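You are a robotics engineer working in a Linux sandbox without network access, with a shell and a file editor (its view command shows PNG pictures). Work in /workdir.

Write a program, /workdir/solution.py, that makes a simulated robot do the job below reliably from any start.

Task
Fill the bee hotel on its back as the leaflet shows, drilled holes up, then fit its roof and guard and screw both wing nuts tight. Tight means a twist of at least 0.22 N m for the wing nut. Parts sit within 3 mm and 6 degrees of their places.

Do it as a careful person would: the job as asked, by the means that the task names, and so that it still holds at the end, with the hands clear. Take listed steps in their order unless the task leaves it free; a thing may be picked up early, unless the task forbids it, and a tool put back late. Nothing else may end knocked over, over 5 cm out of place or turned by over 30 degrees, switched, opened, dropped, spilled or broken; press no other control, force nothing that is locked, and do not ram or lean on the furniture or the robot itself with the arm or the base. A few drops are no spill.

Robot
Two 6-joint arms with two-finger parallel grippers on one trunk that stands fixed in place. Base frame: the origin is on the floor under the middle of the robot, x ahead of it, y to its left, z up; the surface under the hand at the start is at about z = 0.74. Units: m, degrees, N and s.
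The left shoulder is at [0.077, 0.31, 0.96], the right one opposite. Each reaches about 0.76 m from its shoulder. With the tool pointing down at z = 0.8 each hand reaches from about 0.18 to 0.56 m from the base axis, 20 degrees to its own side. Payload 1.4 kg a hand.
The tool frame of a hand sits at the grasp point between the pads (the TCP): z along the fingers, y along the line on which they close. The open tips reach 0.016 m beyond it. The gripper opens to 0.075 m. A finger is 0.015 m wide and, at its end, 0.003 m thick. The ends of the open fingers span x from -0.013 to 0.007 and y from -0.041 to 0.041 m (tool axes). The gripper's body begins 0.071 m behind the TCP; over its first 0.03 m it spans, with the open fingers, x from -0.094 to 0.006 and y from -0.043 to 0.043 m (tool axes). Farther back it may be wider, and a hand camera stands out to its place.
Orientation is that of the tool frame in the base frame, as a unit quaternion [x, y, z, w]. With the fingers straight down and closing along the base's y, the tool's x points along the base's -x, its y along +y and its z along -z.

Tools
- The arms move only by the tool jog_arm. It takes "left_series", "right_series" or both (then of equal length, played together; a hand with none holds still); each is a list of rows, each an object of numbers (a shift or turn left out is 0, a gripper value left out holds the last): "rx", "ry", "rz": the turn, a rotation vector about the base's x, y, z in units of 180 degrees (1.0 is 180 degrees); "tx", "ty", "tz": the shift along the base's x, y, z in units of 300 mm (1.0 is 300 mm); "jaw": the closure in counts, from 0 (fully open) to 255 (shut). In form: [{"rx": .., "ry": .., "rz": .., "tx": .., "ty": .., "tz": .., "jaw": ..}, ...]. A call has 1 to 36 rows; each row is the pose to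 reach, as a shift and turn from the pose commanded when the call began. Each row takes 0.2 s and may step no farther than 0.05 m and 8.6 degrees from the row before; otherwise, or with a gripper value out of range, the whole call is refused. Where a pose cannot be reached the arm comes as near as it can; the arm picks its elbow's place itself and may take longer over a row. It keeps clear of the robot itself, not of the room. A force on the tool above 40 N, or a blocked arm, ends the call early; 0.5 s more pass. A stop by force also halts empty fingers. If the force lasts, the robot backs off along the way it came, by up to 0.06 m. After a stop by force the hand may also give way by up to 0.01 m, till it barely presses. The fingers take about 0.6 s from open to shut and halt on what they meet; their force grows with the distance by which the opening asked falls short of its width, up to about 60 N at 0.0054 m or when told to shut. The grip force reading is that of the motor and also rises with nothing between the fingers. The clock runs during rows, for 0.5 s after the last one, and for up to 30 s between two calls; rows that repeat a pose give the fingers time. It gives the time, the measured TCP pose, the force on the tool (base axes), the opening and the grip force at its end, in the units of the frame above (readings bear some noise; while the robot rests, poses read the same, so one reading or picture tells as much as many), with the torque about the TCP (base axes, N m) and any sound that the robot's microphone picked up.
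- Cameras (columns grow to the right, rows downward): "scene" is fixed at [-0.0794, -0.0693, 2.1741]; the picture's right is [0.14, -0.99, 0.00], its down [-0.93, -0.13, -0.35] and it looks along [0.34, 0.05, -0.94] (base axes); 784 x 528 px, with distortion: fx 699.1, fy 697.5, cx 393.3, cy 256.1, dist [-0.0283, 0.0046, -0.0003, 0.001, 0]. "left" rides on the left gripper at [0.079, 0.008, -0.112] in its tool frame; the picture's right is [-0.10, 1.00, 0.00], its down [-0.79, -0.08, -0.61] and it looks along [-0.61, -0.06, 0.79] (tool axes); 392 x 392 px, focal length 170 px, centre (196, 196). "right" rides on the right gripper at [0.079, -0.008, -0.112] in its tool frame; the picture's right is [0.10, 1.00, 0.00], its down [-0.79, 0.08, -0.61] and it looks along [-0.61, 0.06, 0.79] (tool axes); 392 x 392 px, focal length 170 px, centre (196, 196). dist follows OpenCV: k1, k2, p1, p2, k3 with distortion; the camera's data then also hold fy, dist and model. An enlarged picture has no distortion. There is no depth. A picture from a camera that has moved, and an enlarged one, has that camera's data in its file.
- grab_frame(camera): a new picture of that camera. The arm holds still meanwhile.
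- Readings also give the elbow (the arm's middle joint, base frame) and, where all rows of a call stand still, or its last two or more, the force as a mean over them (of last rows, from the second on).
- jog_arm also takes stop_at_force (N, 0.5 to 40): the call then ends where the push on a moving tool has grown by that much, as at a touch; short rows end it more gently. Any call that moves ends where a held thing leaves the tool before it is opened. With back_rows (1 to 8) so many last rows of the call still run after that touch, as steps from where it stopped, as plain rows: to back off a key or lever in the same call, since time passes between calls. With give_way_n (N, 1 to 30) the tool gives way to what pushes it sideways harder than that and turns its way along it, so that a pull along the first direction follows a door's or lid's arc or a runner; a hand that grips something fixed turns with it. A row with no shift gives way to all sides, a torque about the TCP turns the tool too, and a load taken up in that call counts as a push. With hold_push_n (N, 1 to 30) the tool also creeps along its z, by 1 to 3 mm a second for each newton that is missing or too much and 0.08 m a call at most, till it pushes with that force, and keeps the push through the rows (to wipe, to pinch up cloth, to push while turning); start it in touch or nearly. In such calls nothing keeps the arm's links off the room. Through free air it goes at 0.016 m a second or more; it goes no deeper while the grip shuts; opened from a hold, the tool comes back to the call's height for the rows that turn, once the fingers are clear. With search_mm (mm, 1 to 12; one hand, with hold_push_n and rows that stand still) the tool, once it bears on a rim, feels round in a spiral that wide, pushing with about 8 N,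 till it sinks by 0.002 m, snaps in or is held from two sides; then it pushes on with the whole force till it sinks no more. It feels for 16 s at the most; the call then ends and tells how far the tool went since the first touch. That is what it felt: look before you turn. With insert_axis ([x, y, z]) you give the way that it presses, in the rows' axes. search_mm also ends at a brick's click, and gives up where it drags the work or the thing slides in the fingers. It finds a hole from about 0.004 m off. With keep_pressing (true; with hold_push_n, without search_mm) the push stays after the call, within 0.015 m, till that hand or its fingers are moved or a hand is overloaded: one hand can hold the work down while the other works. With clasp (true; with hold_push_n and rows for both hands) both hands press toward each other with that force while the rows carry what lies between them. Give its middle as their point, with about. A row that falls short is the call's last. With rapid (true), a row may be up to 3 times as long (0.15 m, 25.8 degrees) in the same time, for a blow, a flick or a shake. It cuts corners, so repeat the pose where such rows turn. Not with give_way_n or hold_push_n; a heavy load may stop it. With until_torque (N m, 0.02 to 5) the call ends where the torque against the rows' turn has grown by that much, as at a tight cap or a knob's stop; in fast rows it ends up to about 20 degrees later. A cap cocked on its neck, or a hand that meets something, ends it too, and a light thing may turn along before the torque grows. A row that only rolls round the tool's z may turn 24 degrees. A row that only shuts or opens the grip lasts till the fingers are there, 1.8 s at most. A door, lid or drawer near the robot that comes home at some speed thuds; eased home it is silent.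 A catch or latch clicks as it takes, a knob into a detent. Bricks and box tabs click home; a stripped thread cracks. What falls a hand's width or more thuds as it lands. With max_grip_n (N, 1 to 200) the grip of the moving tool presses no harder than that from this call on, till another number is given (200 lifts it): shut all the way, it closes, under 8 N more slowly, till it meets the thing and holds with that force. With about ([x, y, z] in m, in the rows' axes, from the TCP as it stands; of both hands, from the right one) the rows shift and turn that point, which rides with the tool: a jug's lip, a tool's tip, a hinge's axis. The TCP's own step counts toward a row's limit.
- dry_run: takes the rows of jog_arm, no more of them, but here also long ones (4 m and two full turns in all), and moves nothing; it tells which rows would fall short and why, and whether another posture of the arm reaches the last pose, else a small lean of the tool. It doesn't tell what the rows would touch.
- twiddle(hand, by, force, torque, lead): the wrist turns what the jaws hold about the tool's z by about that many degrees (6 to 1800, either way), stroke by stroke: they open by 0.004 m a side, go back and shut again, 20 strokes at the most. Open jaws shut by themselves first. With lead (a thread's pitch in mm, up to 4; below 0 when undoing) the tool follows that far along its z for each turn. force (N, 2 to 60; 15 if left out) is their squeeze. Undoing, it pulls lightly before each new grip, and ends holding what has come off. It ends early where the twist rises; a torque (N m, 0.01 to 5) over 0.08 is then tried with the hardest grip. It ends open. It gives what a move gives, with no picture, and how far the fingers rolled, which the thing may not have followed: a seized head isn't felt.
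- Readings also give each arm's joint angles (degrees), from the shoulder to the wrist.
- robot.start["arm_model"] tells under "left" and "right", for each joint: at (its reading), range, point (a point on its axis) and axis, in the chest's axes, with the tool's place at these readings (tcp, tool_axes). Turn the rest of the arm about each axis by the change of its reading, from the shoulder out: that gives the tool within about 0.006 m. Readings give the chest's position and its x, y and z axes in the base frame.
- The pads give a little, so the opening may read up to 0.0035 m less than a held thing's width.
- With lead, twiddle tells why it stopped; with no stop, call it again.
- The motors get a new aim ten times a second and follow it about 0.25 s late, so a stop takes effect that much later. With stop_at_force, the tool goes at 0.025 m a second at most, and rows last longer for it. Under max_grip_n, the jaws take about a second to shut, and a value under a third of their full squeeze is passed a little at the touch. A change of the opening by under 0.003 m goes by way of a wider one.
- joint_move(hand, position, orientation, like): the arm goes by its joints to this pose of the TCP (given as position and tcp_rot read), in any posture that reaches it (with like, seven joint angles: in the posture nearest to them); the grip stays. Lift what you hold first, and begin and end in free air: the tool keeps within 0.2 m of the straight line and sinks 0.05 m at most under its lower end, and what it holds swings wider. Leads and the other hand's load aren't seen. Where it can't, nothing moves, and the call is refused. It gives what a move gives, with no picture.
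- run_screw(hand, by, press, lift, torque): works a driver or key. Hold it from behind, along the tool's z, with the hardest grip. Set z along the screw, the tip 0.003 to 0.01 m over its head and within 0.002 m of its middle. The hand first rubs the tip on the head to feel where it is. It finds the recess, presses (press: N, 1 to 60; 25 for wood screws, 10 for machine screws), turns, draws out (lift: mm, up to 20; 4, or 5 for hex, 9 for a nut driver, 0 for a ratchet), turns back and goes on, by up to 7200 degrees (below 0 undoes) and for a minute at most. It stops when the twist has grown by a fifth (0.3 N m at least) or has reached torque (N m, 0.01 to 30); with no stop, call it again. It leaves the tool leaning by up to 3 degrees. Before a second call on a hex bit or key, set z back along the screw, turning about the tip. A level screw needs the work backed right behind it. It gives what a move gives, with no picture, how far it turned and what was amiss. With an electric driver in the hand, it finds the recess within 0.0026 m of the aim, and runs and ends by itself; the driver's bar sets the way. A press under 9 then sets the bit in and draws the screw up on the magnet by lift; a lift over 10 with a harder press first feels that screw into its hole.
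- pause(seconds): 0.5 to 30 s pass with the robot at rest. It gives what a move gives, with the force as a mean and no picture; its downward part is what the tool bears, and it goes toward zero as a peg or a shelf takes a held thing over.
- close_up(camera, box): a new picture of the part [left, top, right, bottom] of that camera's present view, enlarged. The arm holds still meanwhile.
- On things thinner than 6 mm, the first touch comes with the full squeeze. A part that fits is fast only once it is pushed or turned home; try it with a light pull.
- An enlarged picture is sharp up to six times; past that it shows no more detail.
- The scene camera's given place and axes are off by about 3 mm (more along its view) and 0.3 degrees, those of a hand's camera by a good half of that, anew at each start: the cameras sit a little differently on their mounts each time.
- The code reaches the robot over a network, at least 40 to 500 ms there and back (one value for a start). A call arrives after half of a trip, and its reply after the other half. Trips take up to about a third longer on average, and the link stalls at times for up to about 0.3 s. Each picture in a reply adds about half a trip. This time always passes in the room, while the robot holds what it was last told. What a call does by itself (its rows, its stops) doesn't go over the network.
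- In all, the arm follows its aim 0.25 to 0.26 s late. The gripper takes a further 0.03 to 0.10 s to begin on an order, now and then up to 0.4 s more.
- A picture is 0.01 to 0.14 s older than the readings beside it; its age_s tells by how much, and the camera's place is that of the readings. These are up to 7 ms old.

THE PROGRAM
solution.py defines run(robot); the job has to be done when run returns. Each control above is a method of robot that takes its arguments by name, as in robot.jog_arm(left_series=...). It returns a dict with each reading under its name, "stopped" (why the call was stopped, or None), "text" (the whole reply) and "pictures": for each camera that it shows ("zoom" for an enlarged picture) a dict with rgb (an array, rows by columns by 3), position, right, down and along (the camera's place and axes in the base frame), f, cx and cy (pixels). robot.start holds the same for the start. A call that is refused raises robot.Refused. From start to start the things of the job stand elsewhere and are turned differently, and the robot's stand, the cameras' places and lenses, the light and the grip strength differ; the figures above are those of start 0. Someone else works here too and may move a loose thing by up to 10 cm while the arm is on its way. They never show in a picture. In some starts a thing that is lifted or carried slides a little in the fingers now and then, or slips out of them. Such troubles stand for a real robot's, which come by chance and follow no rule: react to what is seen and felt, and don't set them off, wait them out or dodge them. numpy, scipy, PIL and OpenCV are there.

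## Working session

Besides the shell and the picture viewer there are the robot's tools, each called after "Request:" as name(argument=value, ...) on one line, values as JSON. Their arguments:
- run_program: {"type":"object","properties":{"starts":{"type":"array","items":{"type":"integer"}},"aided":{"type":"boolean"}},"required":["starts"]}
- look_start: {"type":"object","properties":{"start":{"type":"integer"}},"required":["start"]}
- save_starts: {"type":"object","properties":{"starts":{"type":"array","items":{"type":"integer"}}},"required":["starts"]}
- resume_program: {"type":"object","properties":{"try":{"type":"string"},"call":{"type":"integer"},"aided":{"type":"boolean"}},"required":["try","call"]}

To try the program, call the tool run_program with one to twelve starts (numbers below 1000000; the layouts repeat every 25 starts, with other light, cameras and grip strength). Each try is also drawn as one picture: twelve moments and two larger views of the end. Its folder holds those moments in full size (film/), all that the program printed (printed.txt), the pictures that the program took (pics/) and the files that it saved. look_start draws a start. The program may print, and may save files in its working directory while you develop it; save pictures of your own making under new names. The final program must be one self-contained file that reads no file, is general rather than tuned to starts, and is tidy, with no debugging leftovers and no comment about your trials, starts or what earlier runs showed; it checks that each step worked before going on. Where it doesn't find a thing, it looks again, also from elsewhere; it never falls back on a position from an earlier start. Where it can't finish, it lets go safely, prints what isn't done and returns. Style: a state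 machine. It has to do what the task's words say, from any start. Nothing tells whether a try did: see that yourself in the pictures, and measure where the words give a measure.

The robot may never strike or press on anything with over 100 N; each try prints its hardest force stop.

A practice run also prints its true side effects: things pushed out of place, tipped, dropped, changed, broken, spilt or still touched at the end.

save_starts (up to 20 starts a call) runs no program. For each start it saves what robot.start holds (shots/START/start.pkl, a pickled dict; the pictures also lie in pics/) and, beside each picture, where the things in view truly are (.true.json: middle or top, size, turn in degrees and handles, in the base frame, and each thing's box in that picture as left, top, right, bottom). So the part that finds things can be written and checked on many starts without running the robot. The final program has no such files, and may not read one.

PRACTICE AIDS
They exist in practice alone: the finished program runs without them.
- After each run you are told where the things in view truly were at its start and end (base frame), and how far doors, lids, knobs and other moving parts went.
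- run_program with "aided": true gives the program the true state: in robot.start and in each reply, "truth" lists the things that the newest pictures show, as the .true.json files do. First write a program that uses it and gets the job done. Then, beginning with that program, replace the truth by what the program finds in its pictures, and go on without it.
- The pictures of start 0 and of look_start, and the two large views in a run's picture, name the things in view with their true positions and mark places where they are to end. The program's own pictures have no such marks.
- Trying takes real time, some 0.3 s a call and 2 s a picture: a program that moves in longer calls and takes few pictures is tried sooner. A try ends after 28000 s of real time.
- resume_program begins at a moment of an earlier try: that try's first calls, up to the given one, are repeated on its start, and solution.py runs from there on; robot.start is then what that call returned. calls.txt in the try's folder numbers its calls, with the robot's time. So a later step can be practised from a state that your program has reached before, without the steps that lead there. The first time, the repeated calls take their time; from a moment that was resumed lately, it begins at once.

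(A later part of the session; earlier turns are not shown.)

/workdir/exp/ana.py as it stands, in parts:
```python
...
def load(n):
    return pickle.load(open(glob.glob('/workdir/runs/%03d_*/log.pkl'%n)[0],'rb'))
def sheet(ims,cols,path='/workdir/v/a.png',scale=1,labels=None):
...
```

View /workdir/v/a.png

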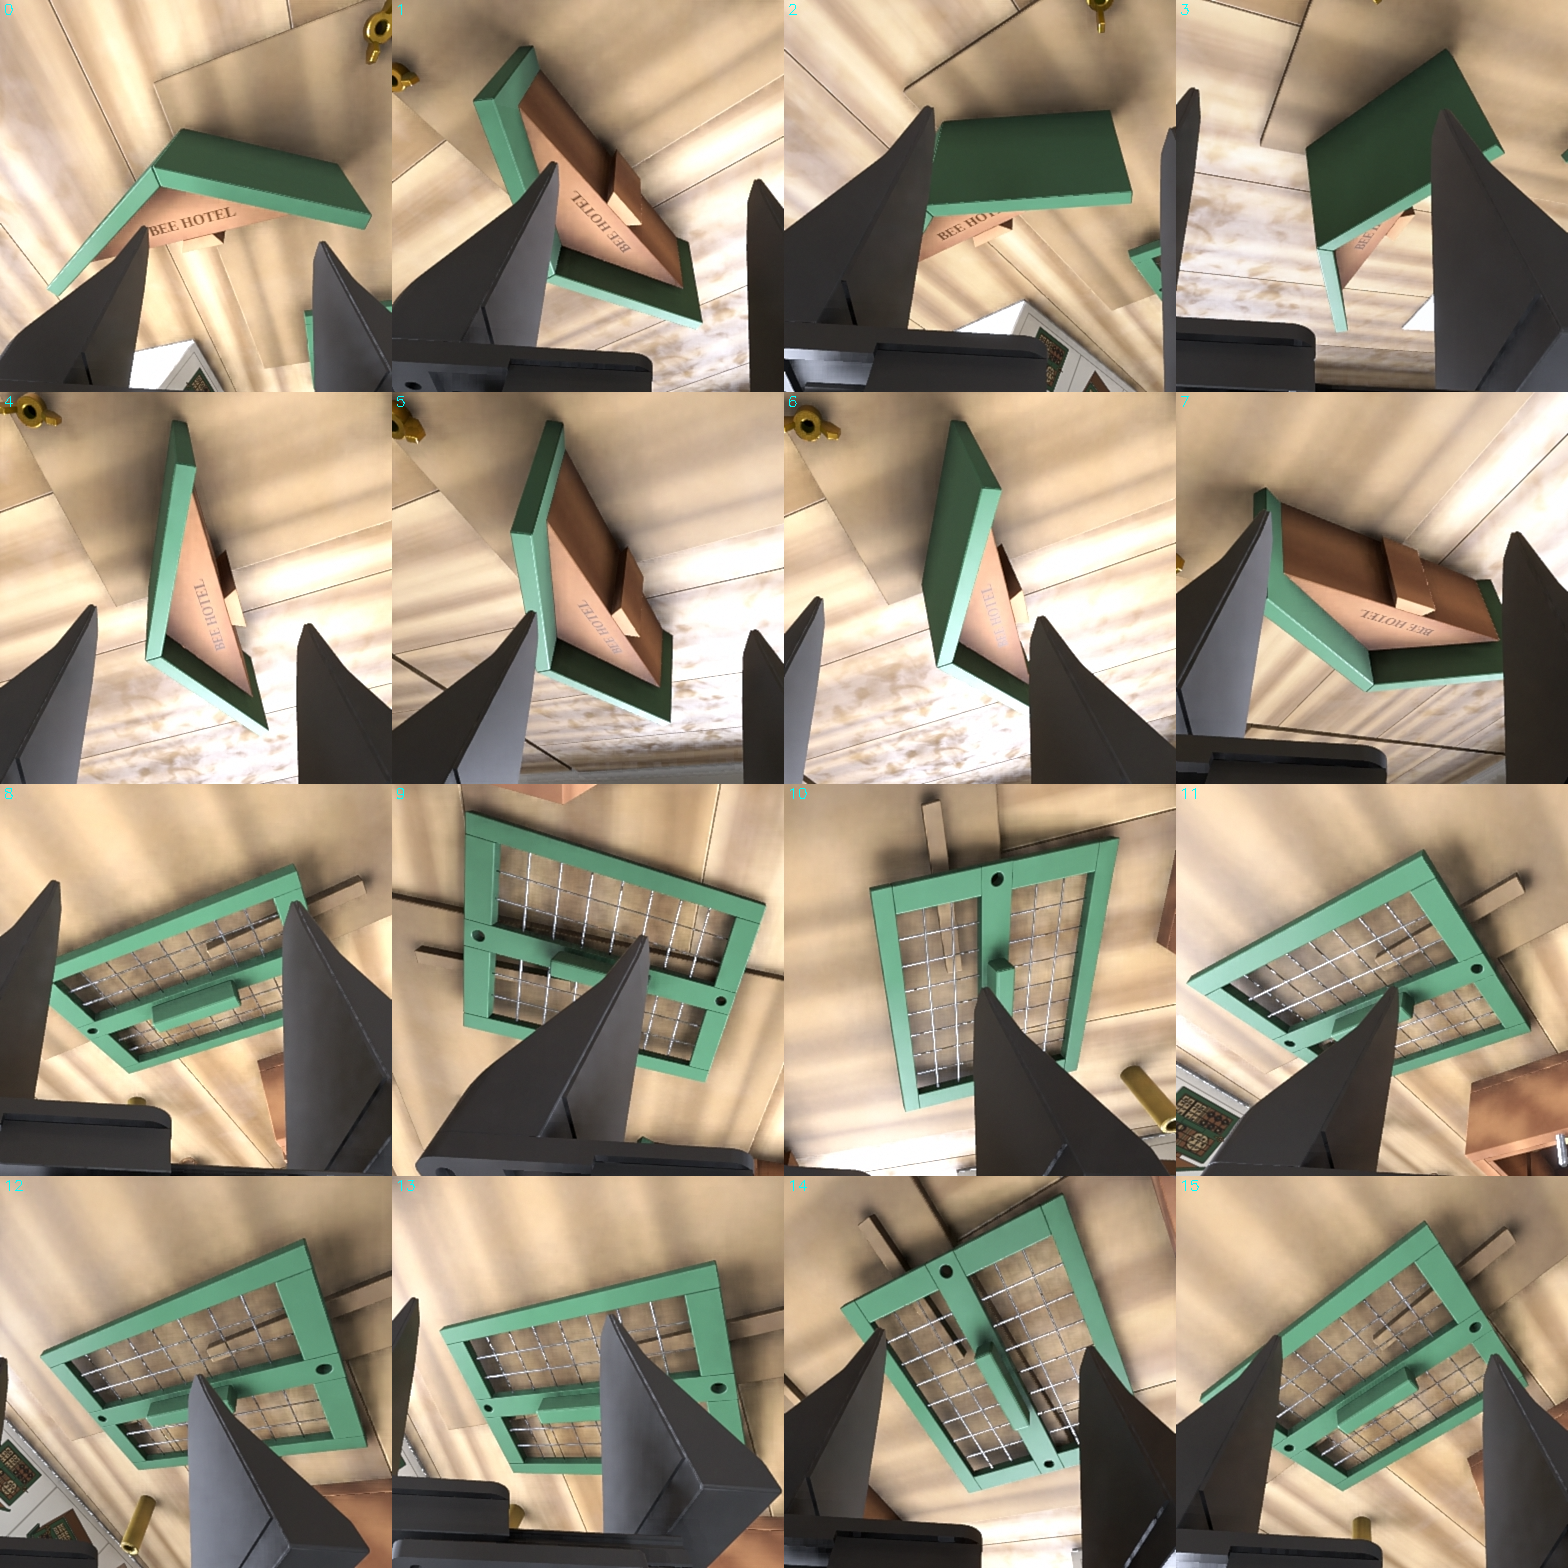

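View /workdir/v/b.png

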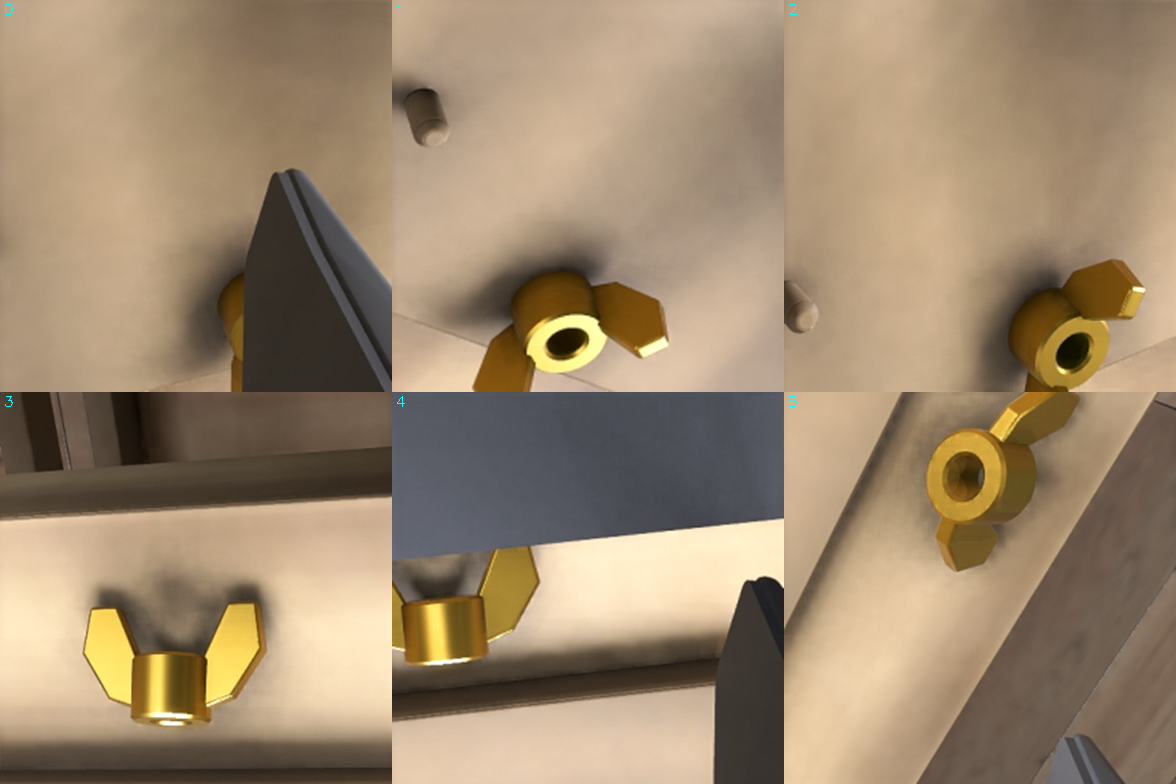

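```bash
cd /workdir && ls && wc -l src/*.py exp/*.py && cat src/geom.py src/kin.py
```

```text
exp
pics
runs
shots
solution.py
src
start0
t1.py
v
   42 src/cam.py
  116 src/geom.py
   64 src/kin.py
   91 src/shape.py
   19 exp/ana.py
   29 exp/case_id.py
   55 exp/drv.py
  100 exp/ident.py
    8 exp/t2.py
   20 exp/t3.py
   38 exp/t4.py
  582 total
import math
import numpy as np
import cv2

X, Y, Z = np.eye(3)


def vec(*a):
    return np.array(a, float)


def unit(v):
    v = np.asarray(v, float)
    return v / max(np.linalg.norm(v), 1e-12)


def norm(v):
    return float(np.linalg.norm(v))


def cross(a, b):
    return np.array([a[1] * b[2] - a[2] * b[1], a[2] * b[0] - a[0] * b[2], a[0] * b[1] - a[1] * b[0]])


def wrap(angle, period=360.0):
    return (angle + period / 2) % period - period / 2


def rot(v):
    """Rotation matrix of a rotation vector in radians."""
    return cv2.Rodrigues(np.array(v, float))[0]


def turn(axis, degrees):
    return rot(unit(axis) * math.radians(degrees))


def rotvec(R):
    s = vec(R[2, 1] - R[1, 2], R[0, 2] - R[2, 0], R[1, 0] - R[0, 1]) / 2
    n, c = norm(s), (np.trace(R) - 1) / 2
    if c < -0.99:
        return cv2.Rodrigues(np.ascontiguousarray(R))[0].ravel()
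    return s * (math.atan2(n, c) / n) if n > 1e-12 else s


def angle_between(a, b):
    return math.degrees(math.atan2(norm(cross(a, b)), float(np.dot(a, b))))


def heading(v):
    return math.degrees(math.atan2(v[1], v[0]))


def pose(R=None, p=None):
    T = np.eye(4)
    if R is not None:
        T[:3, :3] = R
    if p is not None:
        T[:3, 3] = p
    return T


def inv(T):
    return pose(T[:3, :3].T, -T[:3, :3].T @ T[:3, 3])


def apply(T, points):
    return np.asarray(points, float) @ T[:3, :3].T + T[:3, 3]


def shifted(T, d):
    return pose(T[:3, :3], T[:3, 3] + d)


def turned(T, R, about):
    return pose(R @ T[:3, :3], about + R @ (T[:3, 3] - about))


def nudged(T, d):
    """T shifted by d[:3] and turned about its own origin by d[3:], both in the outer frame."""
    return pose(rot(d[3:]) @ T[:3, :3], T[:3, 3] + d[:3])


def difference(A, B):
    """The nudge that takes B to A."""
    return np.concatenate([A[:3, 3] - B[:3, 3], rotvec(A[:3, :3] @ B[:3, :3].T)])


def between(A, B, s):
    return nudged(A, difference(B, A) * s)


def orthonormal(M):
    U, _, Vt = np.linalg.svd(M)
    return U @ Vt


def quat_matrix(q):
    x, y, z, w = unit(q)
    return np.array([[1 - 2 * (y * y + z * z), 2 * (x * y - z * w), 2 * (x * z + y * w)],
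                     [2 * (x * y + z * w), 1 - 2 * (x * x + z * z), 2 * (y * z - x * w)],
                     [2 * (x * z - y * w), 2 * (y * z + x * w), 1 - 2 * (x * x + y * y)]])


def matrix_quat(R):
    v = rotvec(R)
    a = norm(v)
    return np.append(unit(v) * math.sin(a / 2), math.cos(a / 2))


DOWN = np.diag([-1.0, 1.0, -1.0])


def tool_axes(azimuth, lean, roll=0.0):
    """Fingers lean by `lean` from straight down toward `azimuth`; `roll` turns the hand about them."""
    return turn(Z, azimuth) @ turn(Y, -lean) @ turn(Z, roll) @ DOWN
from geom import *

ARM_BASE = {"left": vec(0.06, 0.3, 0.96), "right": vec(0.06, -0.3, 0.96)}
MIRROR = {"left": -1.0, "right": 1.0}
JOINT_LOW = vec(-148, -88, 2, -88, 2, -118)
JOINT_HIGH = vec(173, 118, 175, 88, 178, 118)
JOINT_HOME = vec(0, 0, 90, 90, 90, 0)
JOINT_POINTS = np.array([[0, 0, 0], [0.02, 0, 0], [0.02, 0, 0.264], [0.265, 0, 0.324], [0.265, 0, 0.25],
                         [0.265, 0, 0.2147]])
TCP_HOME = vec(0.221, 0, 0.0837)
UPPER_ARM, FOREARM, FOREARM_BEND = 0.264, math.hypot(0.245, 0.06), math.degrees(math.atan2(0.06, 0.245))


def chain(side, q):
    """Tool pose, joint points and joint axes at the joint angles q (degrees)."""
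    m = MIRROR[side]
    axes = np.array([[0, 0, m], [0, 1, 0], [0, 1, 0], [0, 1, 0], [-m, 0, 0], [0, 0, -m]], float)
    R, t = np.eye(3), ARM_BASE[side].copy()
    P, A = np.zeros((6, 3)), np.zeros((6, 3))
    for j in range(6):
        P[j], A[j] = R @ JOINT_POINTS[j] + t, R @ axes[j]
        R = R @ rot(axes[j] * math.radians(q[j] - JOINT_HOME[j]))
        t = P[j] - R @ JOINT_POINTS[j]
    return pose(R @ DOWN, R @ TCP_HOME + t), P, A


def forward(side, q):
    return chain(side, q)[0]


def jacobian(side, q):
    """Tool shift (m) and turn (rad) per radian of each joint."""
    T, P, A = chain(side, q)
    return np.vstack([np.cross(A, T[:3, 3] - P).T, A.T])


def inverse(side, T):
    """Joint angles for a tool pose with the elbow up, or None when it is too far."""
    m = MIRROR[side]
    x, z = T[:3, 0], T[:3, 2]
    w = T[:3, 3] - 0.044 * x - 0.1663 * z - ARM_BASE[side]
    a = math.atan2(w[1], w[0])
    ca, sa = math.cos(a), math.sin(a)
    z_out, z_side = z[0] * ca + z[1] * sa, z[1] * ca - z[0] * sa
    lean = math.atan2(z_out, -z[2])
    r = math.hypot(w[0], w[1]) - 0.074 * math.sin(lean) - 0.02
    h = w[2] + 0.074 * math.cos(lean)
    c = (r * r + h * h - UPPER_ARM ** 2 - FOREARM ** 2) / (2 * UPPER_ARM * FOREARM)
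    if abs(c) >= 1:
        return None
    bend = math.acos(c)
    q2 = math.degrees(math.atan2(r, h) - math.atan2(FOREARM * math.sin(bend), UPPER_ARM + FOREARM * c))
    q3 = math.degrees(bend) + FOREARM_BEND
    ahead = vec(ca * math.cos(lean), sa * math.cos(lean), math.sin(lean))
    q6 = math.degrees(math.atan2(float(cross(-ahead, x) @ z), float(-ahead @ x)))
    return vec(m * math.degrees(a), q2, q3, 270 - math.degrees(lean) - 90 - q2 - q3,
               90 - m * math.degrees(math.asin(np.clip(z_side, -1, 1))), m * q6)


def joint_margin(q):
    """Degrees left to the nearest joint limit or to the stretched elbow."""
    if q is None:
        return -90.0
    return float(min(np.min(q - JOINT_LOW), np.min(JOINT_HIGH - q), (q[2] - FOREARM_BEND - 8) / 2))
```

```bash
cd /workdir && cat src/cam.py src/shape.py exp/drv.py exp/ana.py
```

```text
from geom import *


class View:
    """A picture with its camera: T has the columns right, down, along and the position."""

    def __init__(self, data):
        self.rgb = np.asarray(data["rgb"])
        self.T = pose(orthonormal(np.array([data["right"], data["down"], data["along"]], float).T), data["position"])
        self.fx, self.fy = float(data["f"]), float(data.get("fy", data["f"]))
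        self.cx, self.cy = float(data["cx"]) - 0.5, float(data["cy"]) - 0.5
        self.dist = np.array(data["dist"], float) if data.get("dist") is not None else None
        self.height, self.width = self.rgb.shape[:2]

    @property
    def eye(self):
        return self.T[:3, 3]

    def pixels(self, local):
        depth = np.maximum(local[..., 2], 1e-4)
        x, y = local[..., 0] / depth, local[..., 1] / depth
        if self.dist is not None:
            k1, k2, p1, p2, k3 = self.dist
            r2 = np.minimum(x * x + y * y, 4.0)
            s = 1 + r2 * (k1 + r2 * (k2 + r2 * k3))
            x, y = x * s + 2 * p1 * x * y + p2 * (r2 + 2 * x * x), y * s + p1 * (r2 + 2 * y * y) + 2 * p2 * x * y
        return np.stack([self.fx * x + self.cx, self.fy * y + self.cy], -1)

    def project(self, points):
        return self.pixels((np.asarray(points, float) - self.eye) @ self.T[:3, :3])

    def rays(self, uv):
        uv = np.asarray(uv, float)
        d = np.stack([(uv[..., 0] - self.cx) / self.fx, (uv[..., 1] - self.cy) / self.fy, np.ones(uv.shape[:-1])], -1)
        if self.dist is not None:
            for _ in range(4):
                d[..., :2] += (uv - self.pixels(d)) / (self.fx, self.fy)
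        return d @ self.T[:3, :3].T

    def on_level(self, uv, z):
        d = self.rays(uv)
        return self.eye + d * ((z - self.eye[2]) / d[..., 2])[..., None]
from geom import *
from scipy.spatial import ConvexHull


class Solid:
    """A convex body, given by its corners."""

    def __init__(self, corners):
        self.corners = np.asarray(corners, float)
        planes = ConvexHull(self.corners).equations
        planes = planes[np.unique(np.round(planes, 5), axis=0, return_index=True)[1]]
        self.normals, self.offsets = planes[:, :3], planes[:, 3]

    def distance(self, points):
        """Lower bound of the distance to the body, below zero inside it."""
        return (points @ self.normals.T + self.offsets).max(-1)

    def blocks(self, eye, points, grow):
        """Which lines of sight from the eye to the points pass through the body."""
        at_eye = self.normals @ eye + self.offsets - grow
        at_point = points @ self.normals.T + (self.offsets - grow)
        slope = at_point - at_eye
        t = -at_eye / np.where(np.abs(slope) < 1e-12, 1e-12, slope)
        enter = np.where(slope < 0, t, 0.0).max(1)
        leave = np.where(slope >= 0, t, 1.0).min(1)
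        return np.maximum(enter, 0.0) < np.minimum(leave, 1.0)


class Shape:
    """The model of a thing: convex solids that hide and collide, and the edges that show in a picture."""

    def __init__(self, spacing=0.004):
        self.spacing = spacing
        self.solids, self.barrels = [], []
        self.points, self.tangents = np.zeros((0, 3)), np.zeros((0, 3))

    def _steps(self, length, least=2):
        n = max(least, int(length / self.spacing + 0.37))
        return (np.arange(n) + 0.5) / n

    def _add(self, points, tangents):
        self.points = np.vstack([self.points, points])
        self.tangents = np.vstack([self.tangents, np.broadcast_to(tangents, np.shape(points))])

    def line(self, a, b):
        a, b = np.array(a, float), np.array(b, float)
        self._add(a + np.outer(self._steps(norm(b - a)), b - a), unit(b - a))

    def path(self, corners, z):
        for a, b in zip(corners, corners[1:]):
            self.line((*a, z), (*b, z))

    def ring(self, x, y, z, radius):
        a = self._steps(2 * math.pi * radius, 10) * 2 * math.pi
        c, s = np.cos(a), np.sin(a)
        self._add(np.stack([x + radius * c, y + radius * s, np.full_like(a, z)], 1), np.stack([-s, c, 0 * a], 1))

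    def prism(self, outline, z0, z1, edges=True):
        self.solids.append(Solid([(x, y, z) for x, y in outline for z in (z0, z1)]))
        if edges:
            for z in (z0, z1):
                self.path(list(outline) + [outline[0]], z)
            for x, y in outline:
                self.line((x, y, z0), (x, y, z1))

    def box(self, x0, x1, y0, y1, z0, z1, edges=True):
        self.prism([(x0, y0), (x1, y0), (x1, y1), (x0, y1)], z0, z1, edges)

    def cylinder(self, x, y, radius, z0, z1, outline=True):
        self.prism([(x + radius * math.cos(a), y + radius * math.sin(a)) for a in np.arange(16) * math.pi / 8],
                   z0, z1, False)
        if outline:
            self.barrels.append((x, y, radius, z0 + (z1 - z0) * self._steps(z1 - z0)))

    def edges(self, eye):
        """Edge points and their directions as seen from the eye, in the thing's own frame."""
        points, tangents = [self.points], [self.tangents]
        for x, y, radius, heights in self.barrels:
            toward = math.atan2(eye[1] - y, eye[0] - x)
            half = math.acos(min(1.0, radius / max(math.hypot(eye[0] - x, eye[1] - y), 1e-9)))
            for a in (toward - half, toward + half):
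                points.append(np.stack([np.full_like(heights, x + radius * math.cos(a)),
                                        np.full_like(heights, y + radius * math.sin(a)), heights], 1))
                tangents.append(np.tile(Z, (len(heights), 1)))
        return np.vstack(points), np.vstack(tangents)

    def hides(self, eye, points, grow):
        hidden = np.zeros(len(points), bool)
        for solid in self.solids:
            hidden |= solid.blocks(eye, points, grow)
        return hidden
import sys; sys.path.insert(0,'/workdir/src')
from kin import *
from cam import *
import pickle, time
class D:
    def __init__(s, robot):
        s.robot=robot; s.log=[]; s.r=robot.start; s.cmd={h:s.T(h) for h in ('left','right')}
        s.log.append(dict(kind='start',r=robot.start))
    def T(s,h): return pose(quat_matrix(s.r[h+'_tcp_rot']),s.r[h+'_position'])
    def q(s,h): return np.array(s.r[h+'_joint angles'])[[0,1,3,4,5,6]]
    def rows(s,h,Ts,jaw=None):
        rows=[]
        for T in Ts:
            d=difference(T,s.cmd[h]); row=dict(tx=d[0]/.3,ty=d[1]/.3,tz=d[2]/.3,rx=d[3]/math.pi,ry=d[4]/math.pi,rz=d[5]/math.pi)
            if jaw is not None: row['jaw']=jaw
            rows.append({k:float(v) for k,v in row.items()})
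        return rows
    def play(s,h,Ts,jaw=None,tag='',**kw):
        r=s.robot.jog_arm(**{h+'_series':s.rows(h,Ts,jaw)},**kw); s.r=r; s.cmd[h]=Ts[-1].copy()
        if r['stopped']: print('stopped',r['stopped']); s.cmd[h]=s.T(h)
        s.log.append(dict(kind='move',h=h,cmd=Ts[-1].copy(),r=r,tag=tag)); return r
    def go(s,h,T,step=0.045,astep=8,hold=0,**kw):
        A=s.cmd[h]; d=difference(T,A); n=int(max(1,math.ceil(norm(d[:3])/step),math.ceil(math.degrees(norm(d[3:]))/astep)))
        Ts=[between(A,T,(i+1)/n) for i in range(n)]+[T]*hold
        while Ts: r=s.play(h,Ts[:36],**kw); Ts=Ts[36:]
        return r
    def grab(s,c,tag=''):
        p=s.robot.grab_frame(camera=c); s.log.append(dict(kind='pic',cam=c,pic=p['pictures'][c],r=s.r,tag=tag,truth=p.get('truth'))); return View(p['pictures'][c])
    def zoom(s,c,box,tag=''):
        p=s.robot.close_up(camera=c,box=[float(b) for b in box]); s.log.append(dict(kind='zoom',cam=c,pic=p['pictures']['zoom'],r=s.r,tag=tag,box=box,truth=p.get('truth'))); return View(p['pictures']['zoom'])
    def zoom_at(s,c,v,p,size,tag=''):
        uv=v.project(p); half=v.fx*size/2/((p-v.eye)@v.T[:3,2]); half=min(half,v.height/2-1)
        u=np.clip(uv[0],half,v.width-half); w=np.clip(uv[1],half,v.height-half)
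        return s.zoom(c,[u-half,w-half,u+half,w+half],tag)
    def save(s): pickle.dump(s.log,open('log.pkl','wb'))
def at(h,p,lean,roll=0,daz=0):
    return pose(tool_axes(heading(np.array(p)-ARM_BASE[h])+daz,lean,roll),p)
def goq(d,h,q1,hold=0,speed=1.0,**kw):
    q0=inverse(h,d.cmd[h]); n=1
    while True:
        Ts=[forward(h,q0+(q1-q0)*(i+1)/n) for i in range(n)]
        ds=[difference(b,a) for a,b in zip([d.cmd[h]]+Ts,Ts)]
        if max(norm(x[:3]) for x in ds)<0.048*speed and max(norm(x[3:]) for x in ds)<0.145*speed: break
        n+=1
    Ts+=[Ts[-1]]*hold
    while Ts: r=d.play(h,Ts[:36],**kw); Ts=Ts[36:]
    for k in r:
        if 'reach' in k: print(k,r[k]); d.cmd[h]=d.T(h)
    return r
def goT(d,h,T,**kw): return goq(d,h,inverse(h,T),**kw)
def jm(d,h,T):
    r=d.robot.joint_move(hand=h,position=[float(x) for x in T[:3,3]],orientation=[float(x) for x in matrix_quat(T[:3,:3])]); d.r=r; d.cmd[h]=T.copy()
    d.log.append(dict(kind='move',h=h,cmd=T.copy(),r=r,tag='jm'))
def pause(d,h,t,tag='pause'):
    r=d.robot.pause(seconds=t); d.r=r; d.log.append(dict(kind='move',h=h,cmd=d.cmd[h].copy(),r=r,tag=tag))
import sys; sys.path.insert(0,'/workdir/src'); sys.path.insert(0,'/workdir/exp')
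from drv import *
import glob
from PIL import Image
np.set_printoptions(precision=4,suppress=True,linewidth=200)
def load(n):
    return pickle.load(open(glob.glob('/workdir/runs/%03d_*/log.pkl'%n)[0],'rb'))
def sheet(ims,cols,path='/workdir/v/a.png',scale=1,labels=None):
    ims=[cv2.resize(np.ascontiguousarray(i),None,fx=scale,fy=scale,interpolation=cv2.INTER_CUBIC if scale>1 else cv2.INTER_AREA) if scale!=1 else np.array(i) for i in ims]
    h=max(i.shape[0] for i in ims); w=max(i.shape[1] for i in ims); rows=(len(ims)+cols-1)//cols
    W=np.zeros((rows*h,cols*w,3),np.uint8)
    for k,i in enumerate(ims):
        if i.ndim==2: i=np.repeat(i[...,None],3,2)
        i=np.ascontiguousarray(i)
        cv2.putText(i,str(labels[k] if labels else k),(3,14),0,0.5,(0,255,255),1)
        W[(k//cols)*h:(k//cols)*h+i.shape[0],(k%cols)*w:(k%cols)*w+i.shape[1]]=i
    Image.fromarray(W).save(path)
def rT(r,h): return pose(quat_matrix(r[h+'_tcp_rot']),r[h+'_position'])
def rq(r,h): return np.array(r[h+'_joint angles'])[[0,1,3,4,5,6]]
```

```bash
cd /workdir && cat exp/ident.py exp/case_id.py; ls runs; ls runs/009_start7 runs/009_start7/pics | head -60
```

```text
from ana import *
from shape import *
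from scipy.optimize import least_squares
def prep(v,blur=0.7):
    if not hasattr(v,'img'):
        v.img=cv2.GaussianBlur(np.sqrt(v.rgb.astype(np.float32)/255+0.02),(0,0),blur)
    return v.img
def dark(v):
    if not hasattr(v,'dk'):
        f=cv2.GaussianBlur(v.rgb.astype(np.float32),(0,0),1.5); mx=f.max(2); mn=f.min(2)
        m=((f[...,0]-f[...,2]<0.12*mx+2)&(f[...,1]-f[...,0]<0.1*mx+3)&(mx<150)).astype(np.uint8)
        m=cv2.morphologyEx(m,cv2.MORPH_OPEN,np.ones((9,9),np.uint8))
        n,lab,st,_=cv2.connectedComponentsWithStats(m)
        keep=np.zeros(n,bool)
        for i in range(1,n):
            x,y,w,h,a=st[i]; keep[i]=(a>300) and (x==0 or y==0 or x+w==v.width or y+h==v.height)
        v.dk=cv2.dilate(keep[lab].astype(np.uint8),np.ones((11,11),np.uint8))>0
    return v.dk
def samples(v,shape,C,usedark=True,occ=()):
    """C: thing pose in camera frame"""
    eye=inv(C)[:3,3]; P,Tn=shape.edges(eye)
    vis=~shape.hides(eye,P,-0.0003)
    Pc=apply(C,P); uv=v.pixels(Pc); t=v.pixels(Pc+1e-4*Tn@C[:3,:3].T)-uv
    for s,Co in occ: vis&=~s.hides(inv(Co)[:3,3],apply(inv(Co),Pc),0.0005)
    ln=np.linalg.norm(t,axis=1); t=t/np.maximum(ln,1e-9)[:,None]
    vis&=(Pc[:,2]>0.02)&(uv[:,0]>4)&(uv[:,1]>4)&(uv[:,0]<v.width-5)&(uv[:,1]<v.height-5)&(ln>0.25*1e-4*v.fx/np.maximum(Pc[:,2],.01))
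    idx=np.nonzero(vis)[0]
    if usedark: idx=idx[~dark(v)[uv[idx,1].astype(int),uv[idx,0].astype(int)]]
    return idx,P,uv[idx],np.stack([-t[idx,1],t[idx,0]],1)
def search(v,uv,n,reach,sig=None):
    s=np.arange(-reach-1,reach+1.01,0.5); img=prep(v); t=np.stack([n[:,1],-n[:,0]],1)
    prof=0
    for k in (-1.5,0,1.5):
        g=(uv[:,None]+n[:,None]*s[None,:,None]+k*t[:,None]).astype(np.float32)
        prof=prof+cv2.remap(img,g[...,0],g[...,1],cv2.INTER_LINEAR,borderMode=cv2.BORDER_REPLICATE)
    G=np.linalg.norm(prof[:,2:]-prof[:,:-2],axis=2)/3; s=s[1:-1]
    pk=(G[:,1:-1]>=G[:,2:])&(G[:,1:-1]>G[:,:-2])
    sc=pk*np.minimum(G[:,1:-1],0.08+0.1*G[:,1:-1])*np.exp(-0.5*(s[1:-1]/(sig or reach*0.7))**2)
    j=sc.argmax(1)+1; i=np.arange(len(uv)); a,b,c=G[i,j-1],G[i,j],G[i,j+1]
    off=s[j]+0.5*np.clip(0.5*(a-c)/np.minimum(a-2*b+c,-1e-9),-1,1)
    return off,np.where(sc.max(1)>0,b,0)
def grad(v,blur):
    key='g%s'%blur
    if not hasattr(v,key):
        im=cv2.GaussianBlur(prep(v),(0,0),0.8); gx=cv2.Sobel(im,-1,1,0)/8; gy=cv2.Sobel(im,-1,0,1)/8
        out=[]
        for k in range(8):
            a=k*math.pi/8; g=np.linalg.norm(gx*math.cos(a)+gy*math.sin(a),axis=2); h=np.linalg.norm(-gx*math.sin(a)+gy*math.cos(a),axis=2)
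            e=np.maximum(g-h,0); e=e/(e+0.02)
            out.append(cv2.GaussianBlur(e,(0,0),blur))
        setattr(v,key,np.array(out))
    return getattr(v,key)
def coarse(v,shape,C,reach=40,rolls=(-6,-4,-2,0,2,4,6),scales=(0.95,1,1.05),usedark=True):
    idx,P,uv,n=samples(v,shape,C,False); G=grad(v,1.5)
    if usedark: G=G*(~dark(v))
    pad=reach+60; G=np.pad(G,((0,0),(pad,pad),(pad,pad))); c=uv.mean(0); best=(-1,)
    for r in rolls:
        a=math.radians(r); M=np.array([[math.cos(a),-math.sin(a)],[math.sin(a),math.cos(a)]])
        b=np.round((np.arctan2(n[:,1],n[:,0])+a)/(math.pi/8)).astype(int)%8
        for sc in scales:
            w=np.round((uv-c)@M.T*sc+c).astype(int)+pad; acc=0
            for (x,y),k in zip(w,b): acc=acc+G[k,y-reach:y+reach+1,x-reach:x+reach+1]
            j=np.unravel_index(acc.argmax(),acc.shape)
            if acc.max()>best[0]: best=(acc.max(),(uv-c)@M.T*sc+c+vec(j[1]-reach,j[0]-reach))
    f=lambda d: np.concatenate([(v.pixels(apply(nudged(C,d),P[idx]))-best[1]).ravel(),d[3:]*100])
    return nudged(C,least_squares(f,np.zeros(6)).x)
def refine(v,shape,C,reaches=(8,6,4,3,2,2),usedark=True,occ=(),prior=(0.02,0.1)):
    C0=C
    for reach in reaches:
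        idx,P,uv,n=samples(v,shape,C,usedark,occ); off,st=search(v,uv,n,reach); w0=st/(st+0.03)*(st>0.008)
        J=np.stack([((v.pixels(apply(nudged(C,e*1e-5),P[idx]))-uv)*n).sum(1)/1e-5 for e in np.eye(6)],1)
        d=np.zeros(6); W=np.diag(1/np.repeat(prior,3)**2)
        for it in range(6):
            r=off-J@d; w=w0/(1+(r/(reach*0.25))**2)**2
            d=np.linalg.solve(J.T@(J*w[:,None])+W,J.T@(w*off)+W@difference(C0,C))
        C=nudged(C,d)
    r=off-J@d
    return C,float(np.mean((np.abs(r)<0.7)&(st>0.008))),float(np.sqrt((w*r*r).sum()/w.sum()))
def overlay(v,items,scale=2,usedark=True):
    im=cv2.resize(v.rgb,None,fx=scale,fy=scale,interpolation=cv2.INTER_CUBIC)
    for shape,C in items:
        idx,P,uv,n=samples(v,shape,C,usedark)
        for u in uv: cv2.circle(im,(int((u[0]+.5)*scale*16-8),int((u[1]+.5)*scale*16-8)),16,(0,255,255),-1,cv2.LINE_AA,4)
    return im
def joint_ident(build,par,free,views,Cs,reach=3,usedark=True,rounds=4):
    for rd in range(rounds):
        shape=build(par); H=np.zeros((len(free),)*2); g=np.zeros(len(free)); shapes=[build({**par,k:par[k]+1e-6}) for k in free]
        for i,v in enumerate(views):
            Cs[i]=refine(v,shape,Cs[i],(reach,2),usedark)[0]; C=Cs[i]
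            idx,P,uv,n=samples(v,shape,C,usedark); off,st=search(v,uv,n,reach); w=st/(st+0.03)*(st>0.008)/(1+(off/(reach*0.4))**2)**2
            eye=inv(C)[:3,3]
            Jp=np.stack([((v.pixels(apply(nudged(C,e*1e-5),P[idx]))-uv)*n).sum(1)/1e-5 for e in np.eye(6)],1)
            Js=np.stack([((v.pixels(apply(C,s.edges(eye)[0][idx]))-uv)*n).sum(1)/1e-6 for s in shapes],1)
            A=Jp.T@(Jp*w[:,None])+np.eye(6); B=Jp.T@(Js*w[:,None]); K=np.linalg.solve(A,B)
            H+=Js.T@(Js*w[:,None])-B.T@K; g+=Js.T@(w*off)-K.T@(Jp.T@(w*off))
        H+=np.eye(len(free))/0.002**2; d=np.linalg.solve(H,g)
        for k,x in zip(free,d): par[k]+=x
    sd=np.sqrt(np.diag(np.linalg.inv(H)))
    print(' '.join('%s=%.2f(%.2f)'%(k,par[k]*1000,s*1000) for k,s in zip(free,sd)))
    return par
from ident import *
par=dict(hx=.085,hy=.0737,top=.070,ix=.069,iy=.0585,gx=.0742,gy=.063,g=.0047,floor=.011,sx=.0795,sr=.003,stop=.094,
 cx0=-.0365,cdx=.0205,cy0=-.031,cdy=.013,cr=.0047,ct=.033,cc=.001,tx0=.0365,tdx=.015,ty0=.031,tdy=.0125,tr=.0082,tt=.033,tc=.001,
 bx=.0365,bw=.0012,by=-.008,bt=.03)
def build(p):
    globals().update(p); s=Shape()
    s.box(-hx,hx,-hy,hy,0,floor,False)
    for a in (-1,1):
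        s.box(a*gx,a*hx,-hy,hy,0,top,False); s.box(-hx,hx,a*gy,a*hy,0,top,False)
        for b in (-1,1):
            s.box(a*ix,a*hx,b*g,b*hy,0,top,False); s.box(a*g,a*hx,b*iy,b*hy,0,top,False)
            s.path([(a*gx,0),(a*gx,b*g),(a*ix,b*g),(a*ix,b*iy),(a*g,b*iy),(a*g,b*gy),(0,b*gy)],top)
            s.line((a*hx,b*hy,0),(a*hx,b*hy,top)); s.line((a*ix,b*g,floor),(a*ix,b*g,top)); s.line((a*g,b*iy,floor),(a*g,b*iy,top))
            s.cylinder(tx0+a*tdx,ty0+b*tdy,tr,floor,tt-tc); s.ring(tx0+a*tdx,ty0+b*tdy,tt,tr-tc)
        for b in (-1,0,1):
            s.cylinder(cx0+b*cdx,cy0+a*cdy,cr,floor,ct-cc); s.ring(cx0+b*cdx,cy0+a*cdy,ct,cr-cc)
        s.cylinder(a*sx,0,sr,top,stop); s.ring(a*sx,0,stop,sr)
    o=[(-hx,-hy),(hx,-hy),(hx,hy),(-hx,hy),(-hx,-hy)]
    s.path(o,top); s.path(o,0)
    s.box(bx-bw,bx+bw,-iy,by,floor,bt)
    return s
if __name__=='__main__':
    L=load(4); zs=[e for e in L if e['kind']=='zoom'][1:]
    W=pose(turn(Z,-91),vec(0.367-.0045,-0.019,0.74)); shape=build(par); views=[];Cs=[];ims=[]
    for e in zs:
        v=View(e['pic']); C=coarse(v,shape,inv(v.T)@W); C,q,rms=refine(v,shape,C,(10,8,8,6,6,4,3,2,2)); print(e['cam'],'%.2f %.2f'%(q,rms),difference(W@inv(C),v.T)*np.repeat([1000,57.3],3))
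        views.append(v);Cs.append(C)
    pickle.dump(Cs,open('/workdir/v/Cs.pkl','wb'))
    sheet([overlay(views[i],[(shape,Cs[i])]) for i in (0,2,9,25)],2)
002_start0
003_start0
004_start7
005_start7
006_start7
007_start7
008_start7
009_start7
runs/009_start7:
calls.txt
film
film.png
log.pkl
pics
printed.txt
solution.py

runs/009_start7/pics:
000_left.json
000_left.png
000_right.json
000_right.png
000_scene.json
000_scene.png
002_right.json
002_right.png
004_right.json
004_right.png
007_right.json
007_right.png
010_right.json
010_right.png
011_zoom.json
011_zoom.png
016_right.json
016_right.png
017_zoom.json
017_zoom.png
020_right.json
020_right.png
021_zoom.json
021_zoom.png
025_right.json
025_right.png
026_zoom.json
026_zoom.png
030_right.json
030_right.png
031_zoom.json
031_zoom.png
035_right.json
035_right.png
036_zoom.json
036_zoom.png
039_right.json
039_right.png
040_zoom.json
040_zoom.png
044_right.json
044_right.png
045_zoom.json
045_zoom.png
049_right.json
049_right.png
050_zoom.json
050_zoom.png
054_right.json
054_right.png
```

```bash
cd /workdir && cat solution.py; cat > exp/t5.py <<'E'
from ana import *
L=load(9); zs=[e for e in L if e['kind']=='zoom']
print([(i,e['tag']) for i,e in enumerate(zs)])
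sheet([e['pic']['rgb'] for e in zs],6,scale=0.62)
E
cd exp && python3 t5.py
```

```text
import sys; sys.path.insert(0,'/workdir/exp')
from drv import *
def run(robot):
    d=D(robot); truth={}; h='right'
    for p in (vec(.3,-.3,.98),vec(.35,-.5,.95),vec(.45,-.45,.92)):
        goT(d,h,at(h,p,5)); d.grab(h,'survey')
        for t in d.log[-1]['truth']: truth[(t['name'],tuple(t['centre']))]=t
    v=View(robot.start['pictures']['scene']); P=v.on_level([[574,386],[484,452],[463,327]],0.755)
    truth={0:dict(name='nut',centre=P[0],size=[.03]),1:dict(name='nut',centre=P[1],size=[.03]),2:dict(name='guard',centre=P[2],size=[.19]),3:dict(name='roof',centre=[0.575,-0.441,0.791],size=[.19])}
    rng=np.random.default_rng(1)
    for t in sorted(truth.values(),key=lambda t:t['centre'][1]):
        c=np.array(t['centre']); name=t['name']
        if not any(k in name for k in ('roof','guard','nut')): continue
        size=max(t['size']); k=0; big=size>0.1; tries=0
        while k<(10 if big else 6) and tries<8000:
            tries+=1
            p=vec(c[0]+rng.uniform(-.14,.14),c[1]+rng.uniform(-.14,.14),rng.uniform(0.885,0.94) if 'roof' in name else rng.uniform(0.85,0.88))
            T=at(h,p,rng.uniform(-15,30),rng.uniform(-115,115),rng.uniform(-60,60))
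            if joint_margin(inverse(h,T))<4: continue
            cam=apply(T,vec(.079,0,-.113)); al=T[:3,:3]@vec(-.55,0,.83)
            if cam[2]<0.91 or angle_between(al,c-cam)>20: continue
            k+=1
            goT(d,h,shifted(d.cmd[h],Z*0.0)); goT(d,h,T,hold=1)
            v=d.grab(h,'full')
            d.zoom_at(h,v,c,size*1.25+0.03,name); d.log[-1]['thing']=t
    d.save()
    print({str(t) for e in d.log for t in (e.get('truth') or []) if any(k in t['name'] for k in ('roof','guard','nut'))})
[(0, 'nut'), (1, 'nut'), (2, 'nut'), (3, 'nut'), (4, 'nut'), (5, 'nut'), (6, 'roof'), (7, 'roof'), (8, 'roof'), (9, 'roof'), (10, 'roof'), (11, 'roof'), (12, 'roof'), (13, 'roof'), (14, 'roof'), (15, 'roof'), (16, 'nut'), (17, 'nut'), (18, 'nut'), (19, 'nut'), (20, 'nut'), (21, 'nut'), (22, 'guard'), (23, 'guard'), (24, 'guard'), (25, 'guard'), (26, 'guard'), (27, 'guard'), (28, 'guard'), (29, 'guard'), (30, 'guard'), (31, 'guard')]
```

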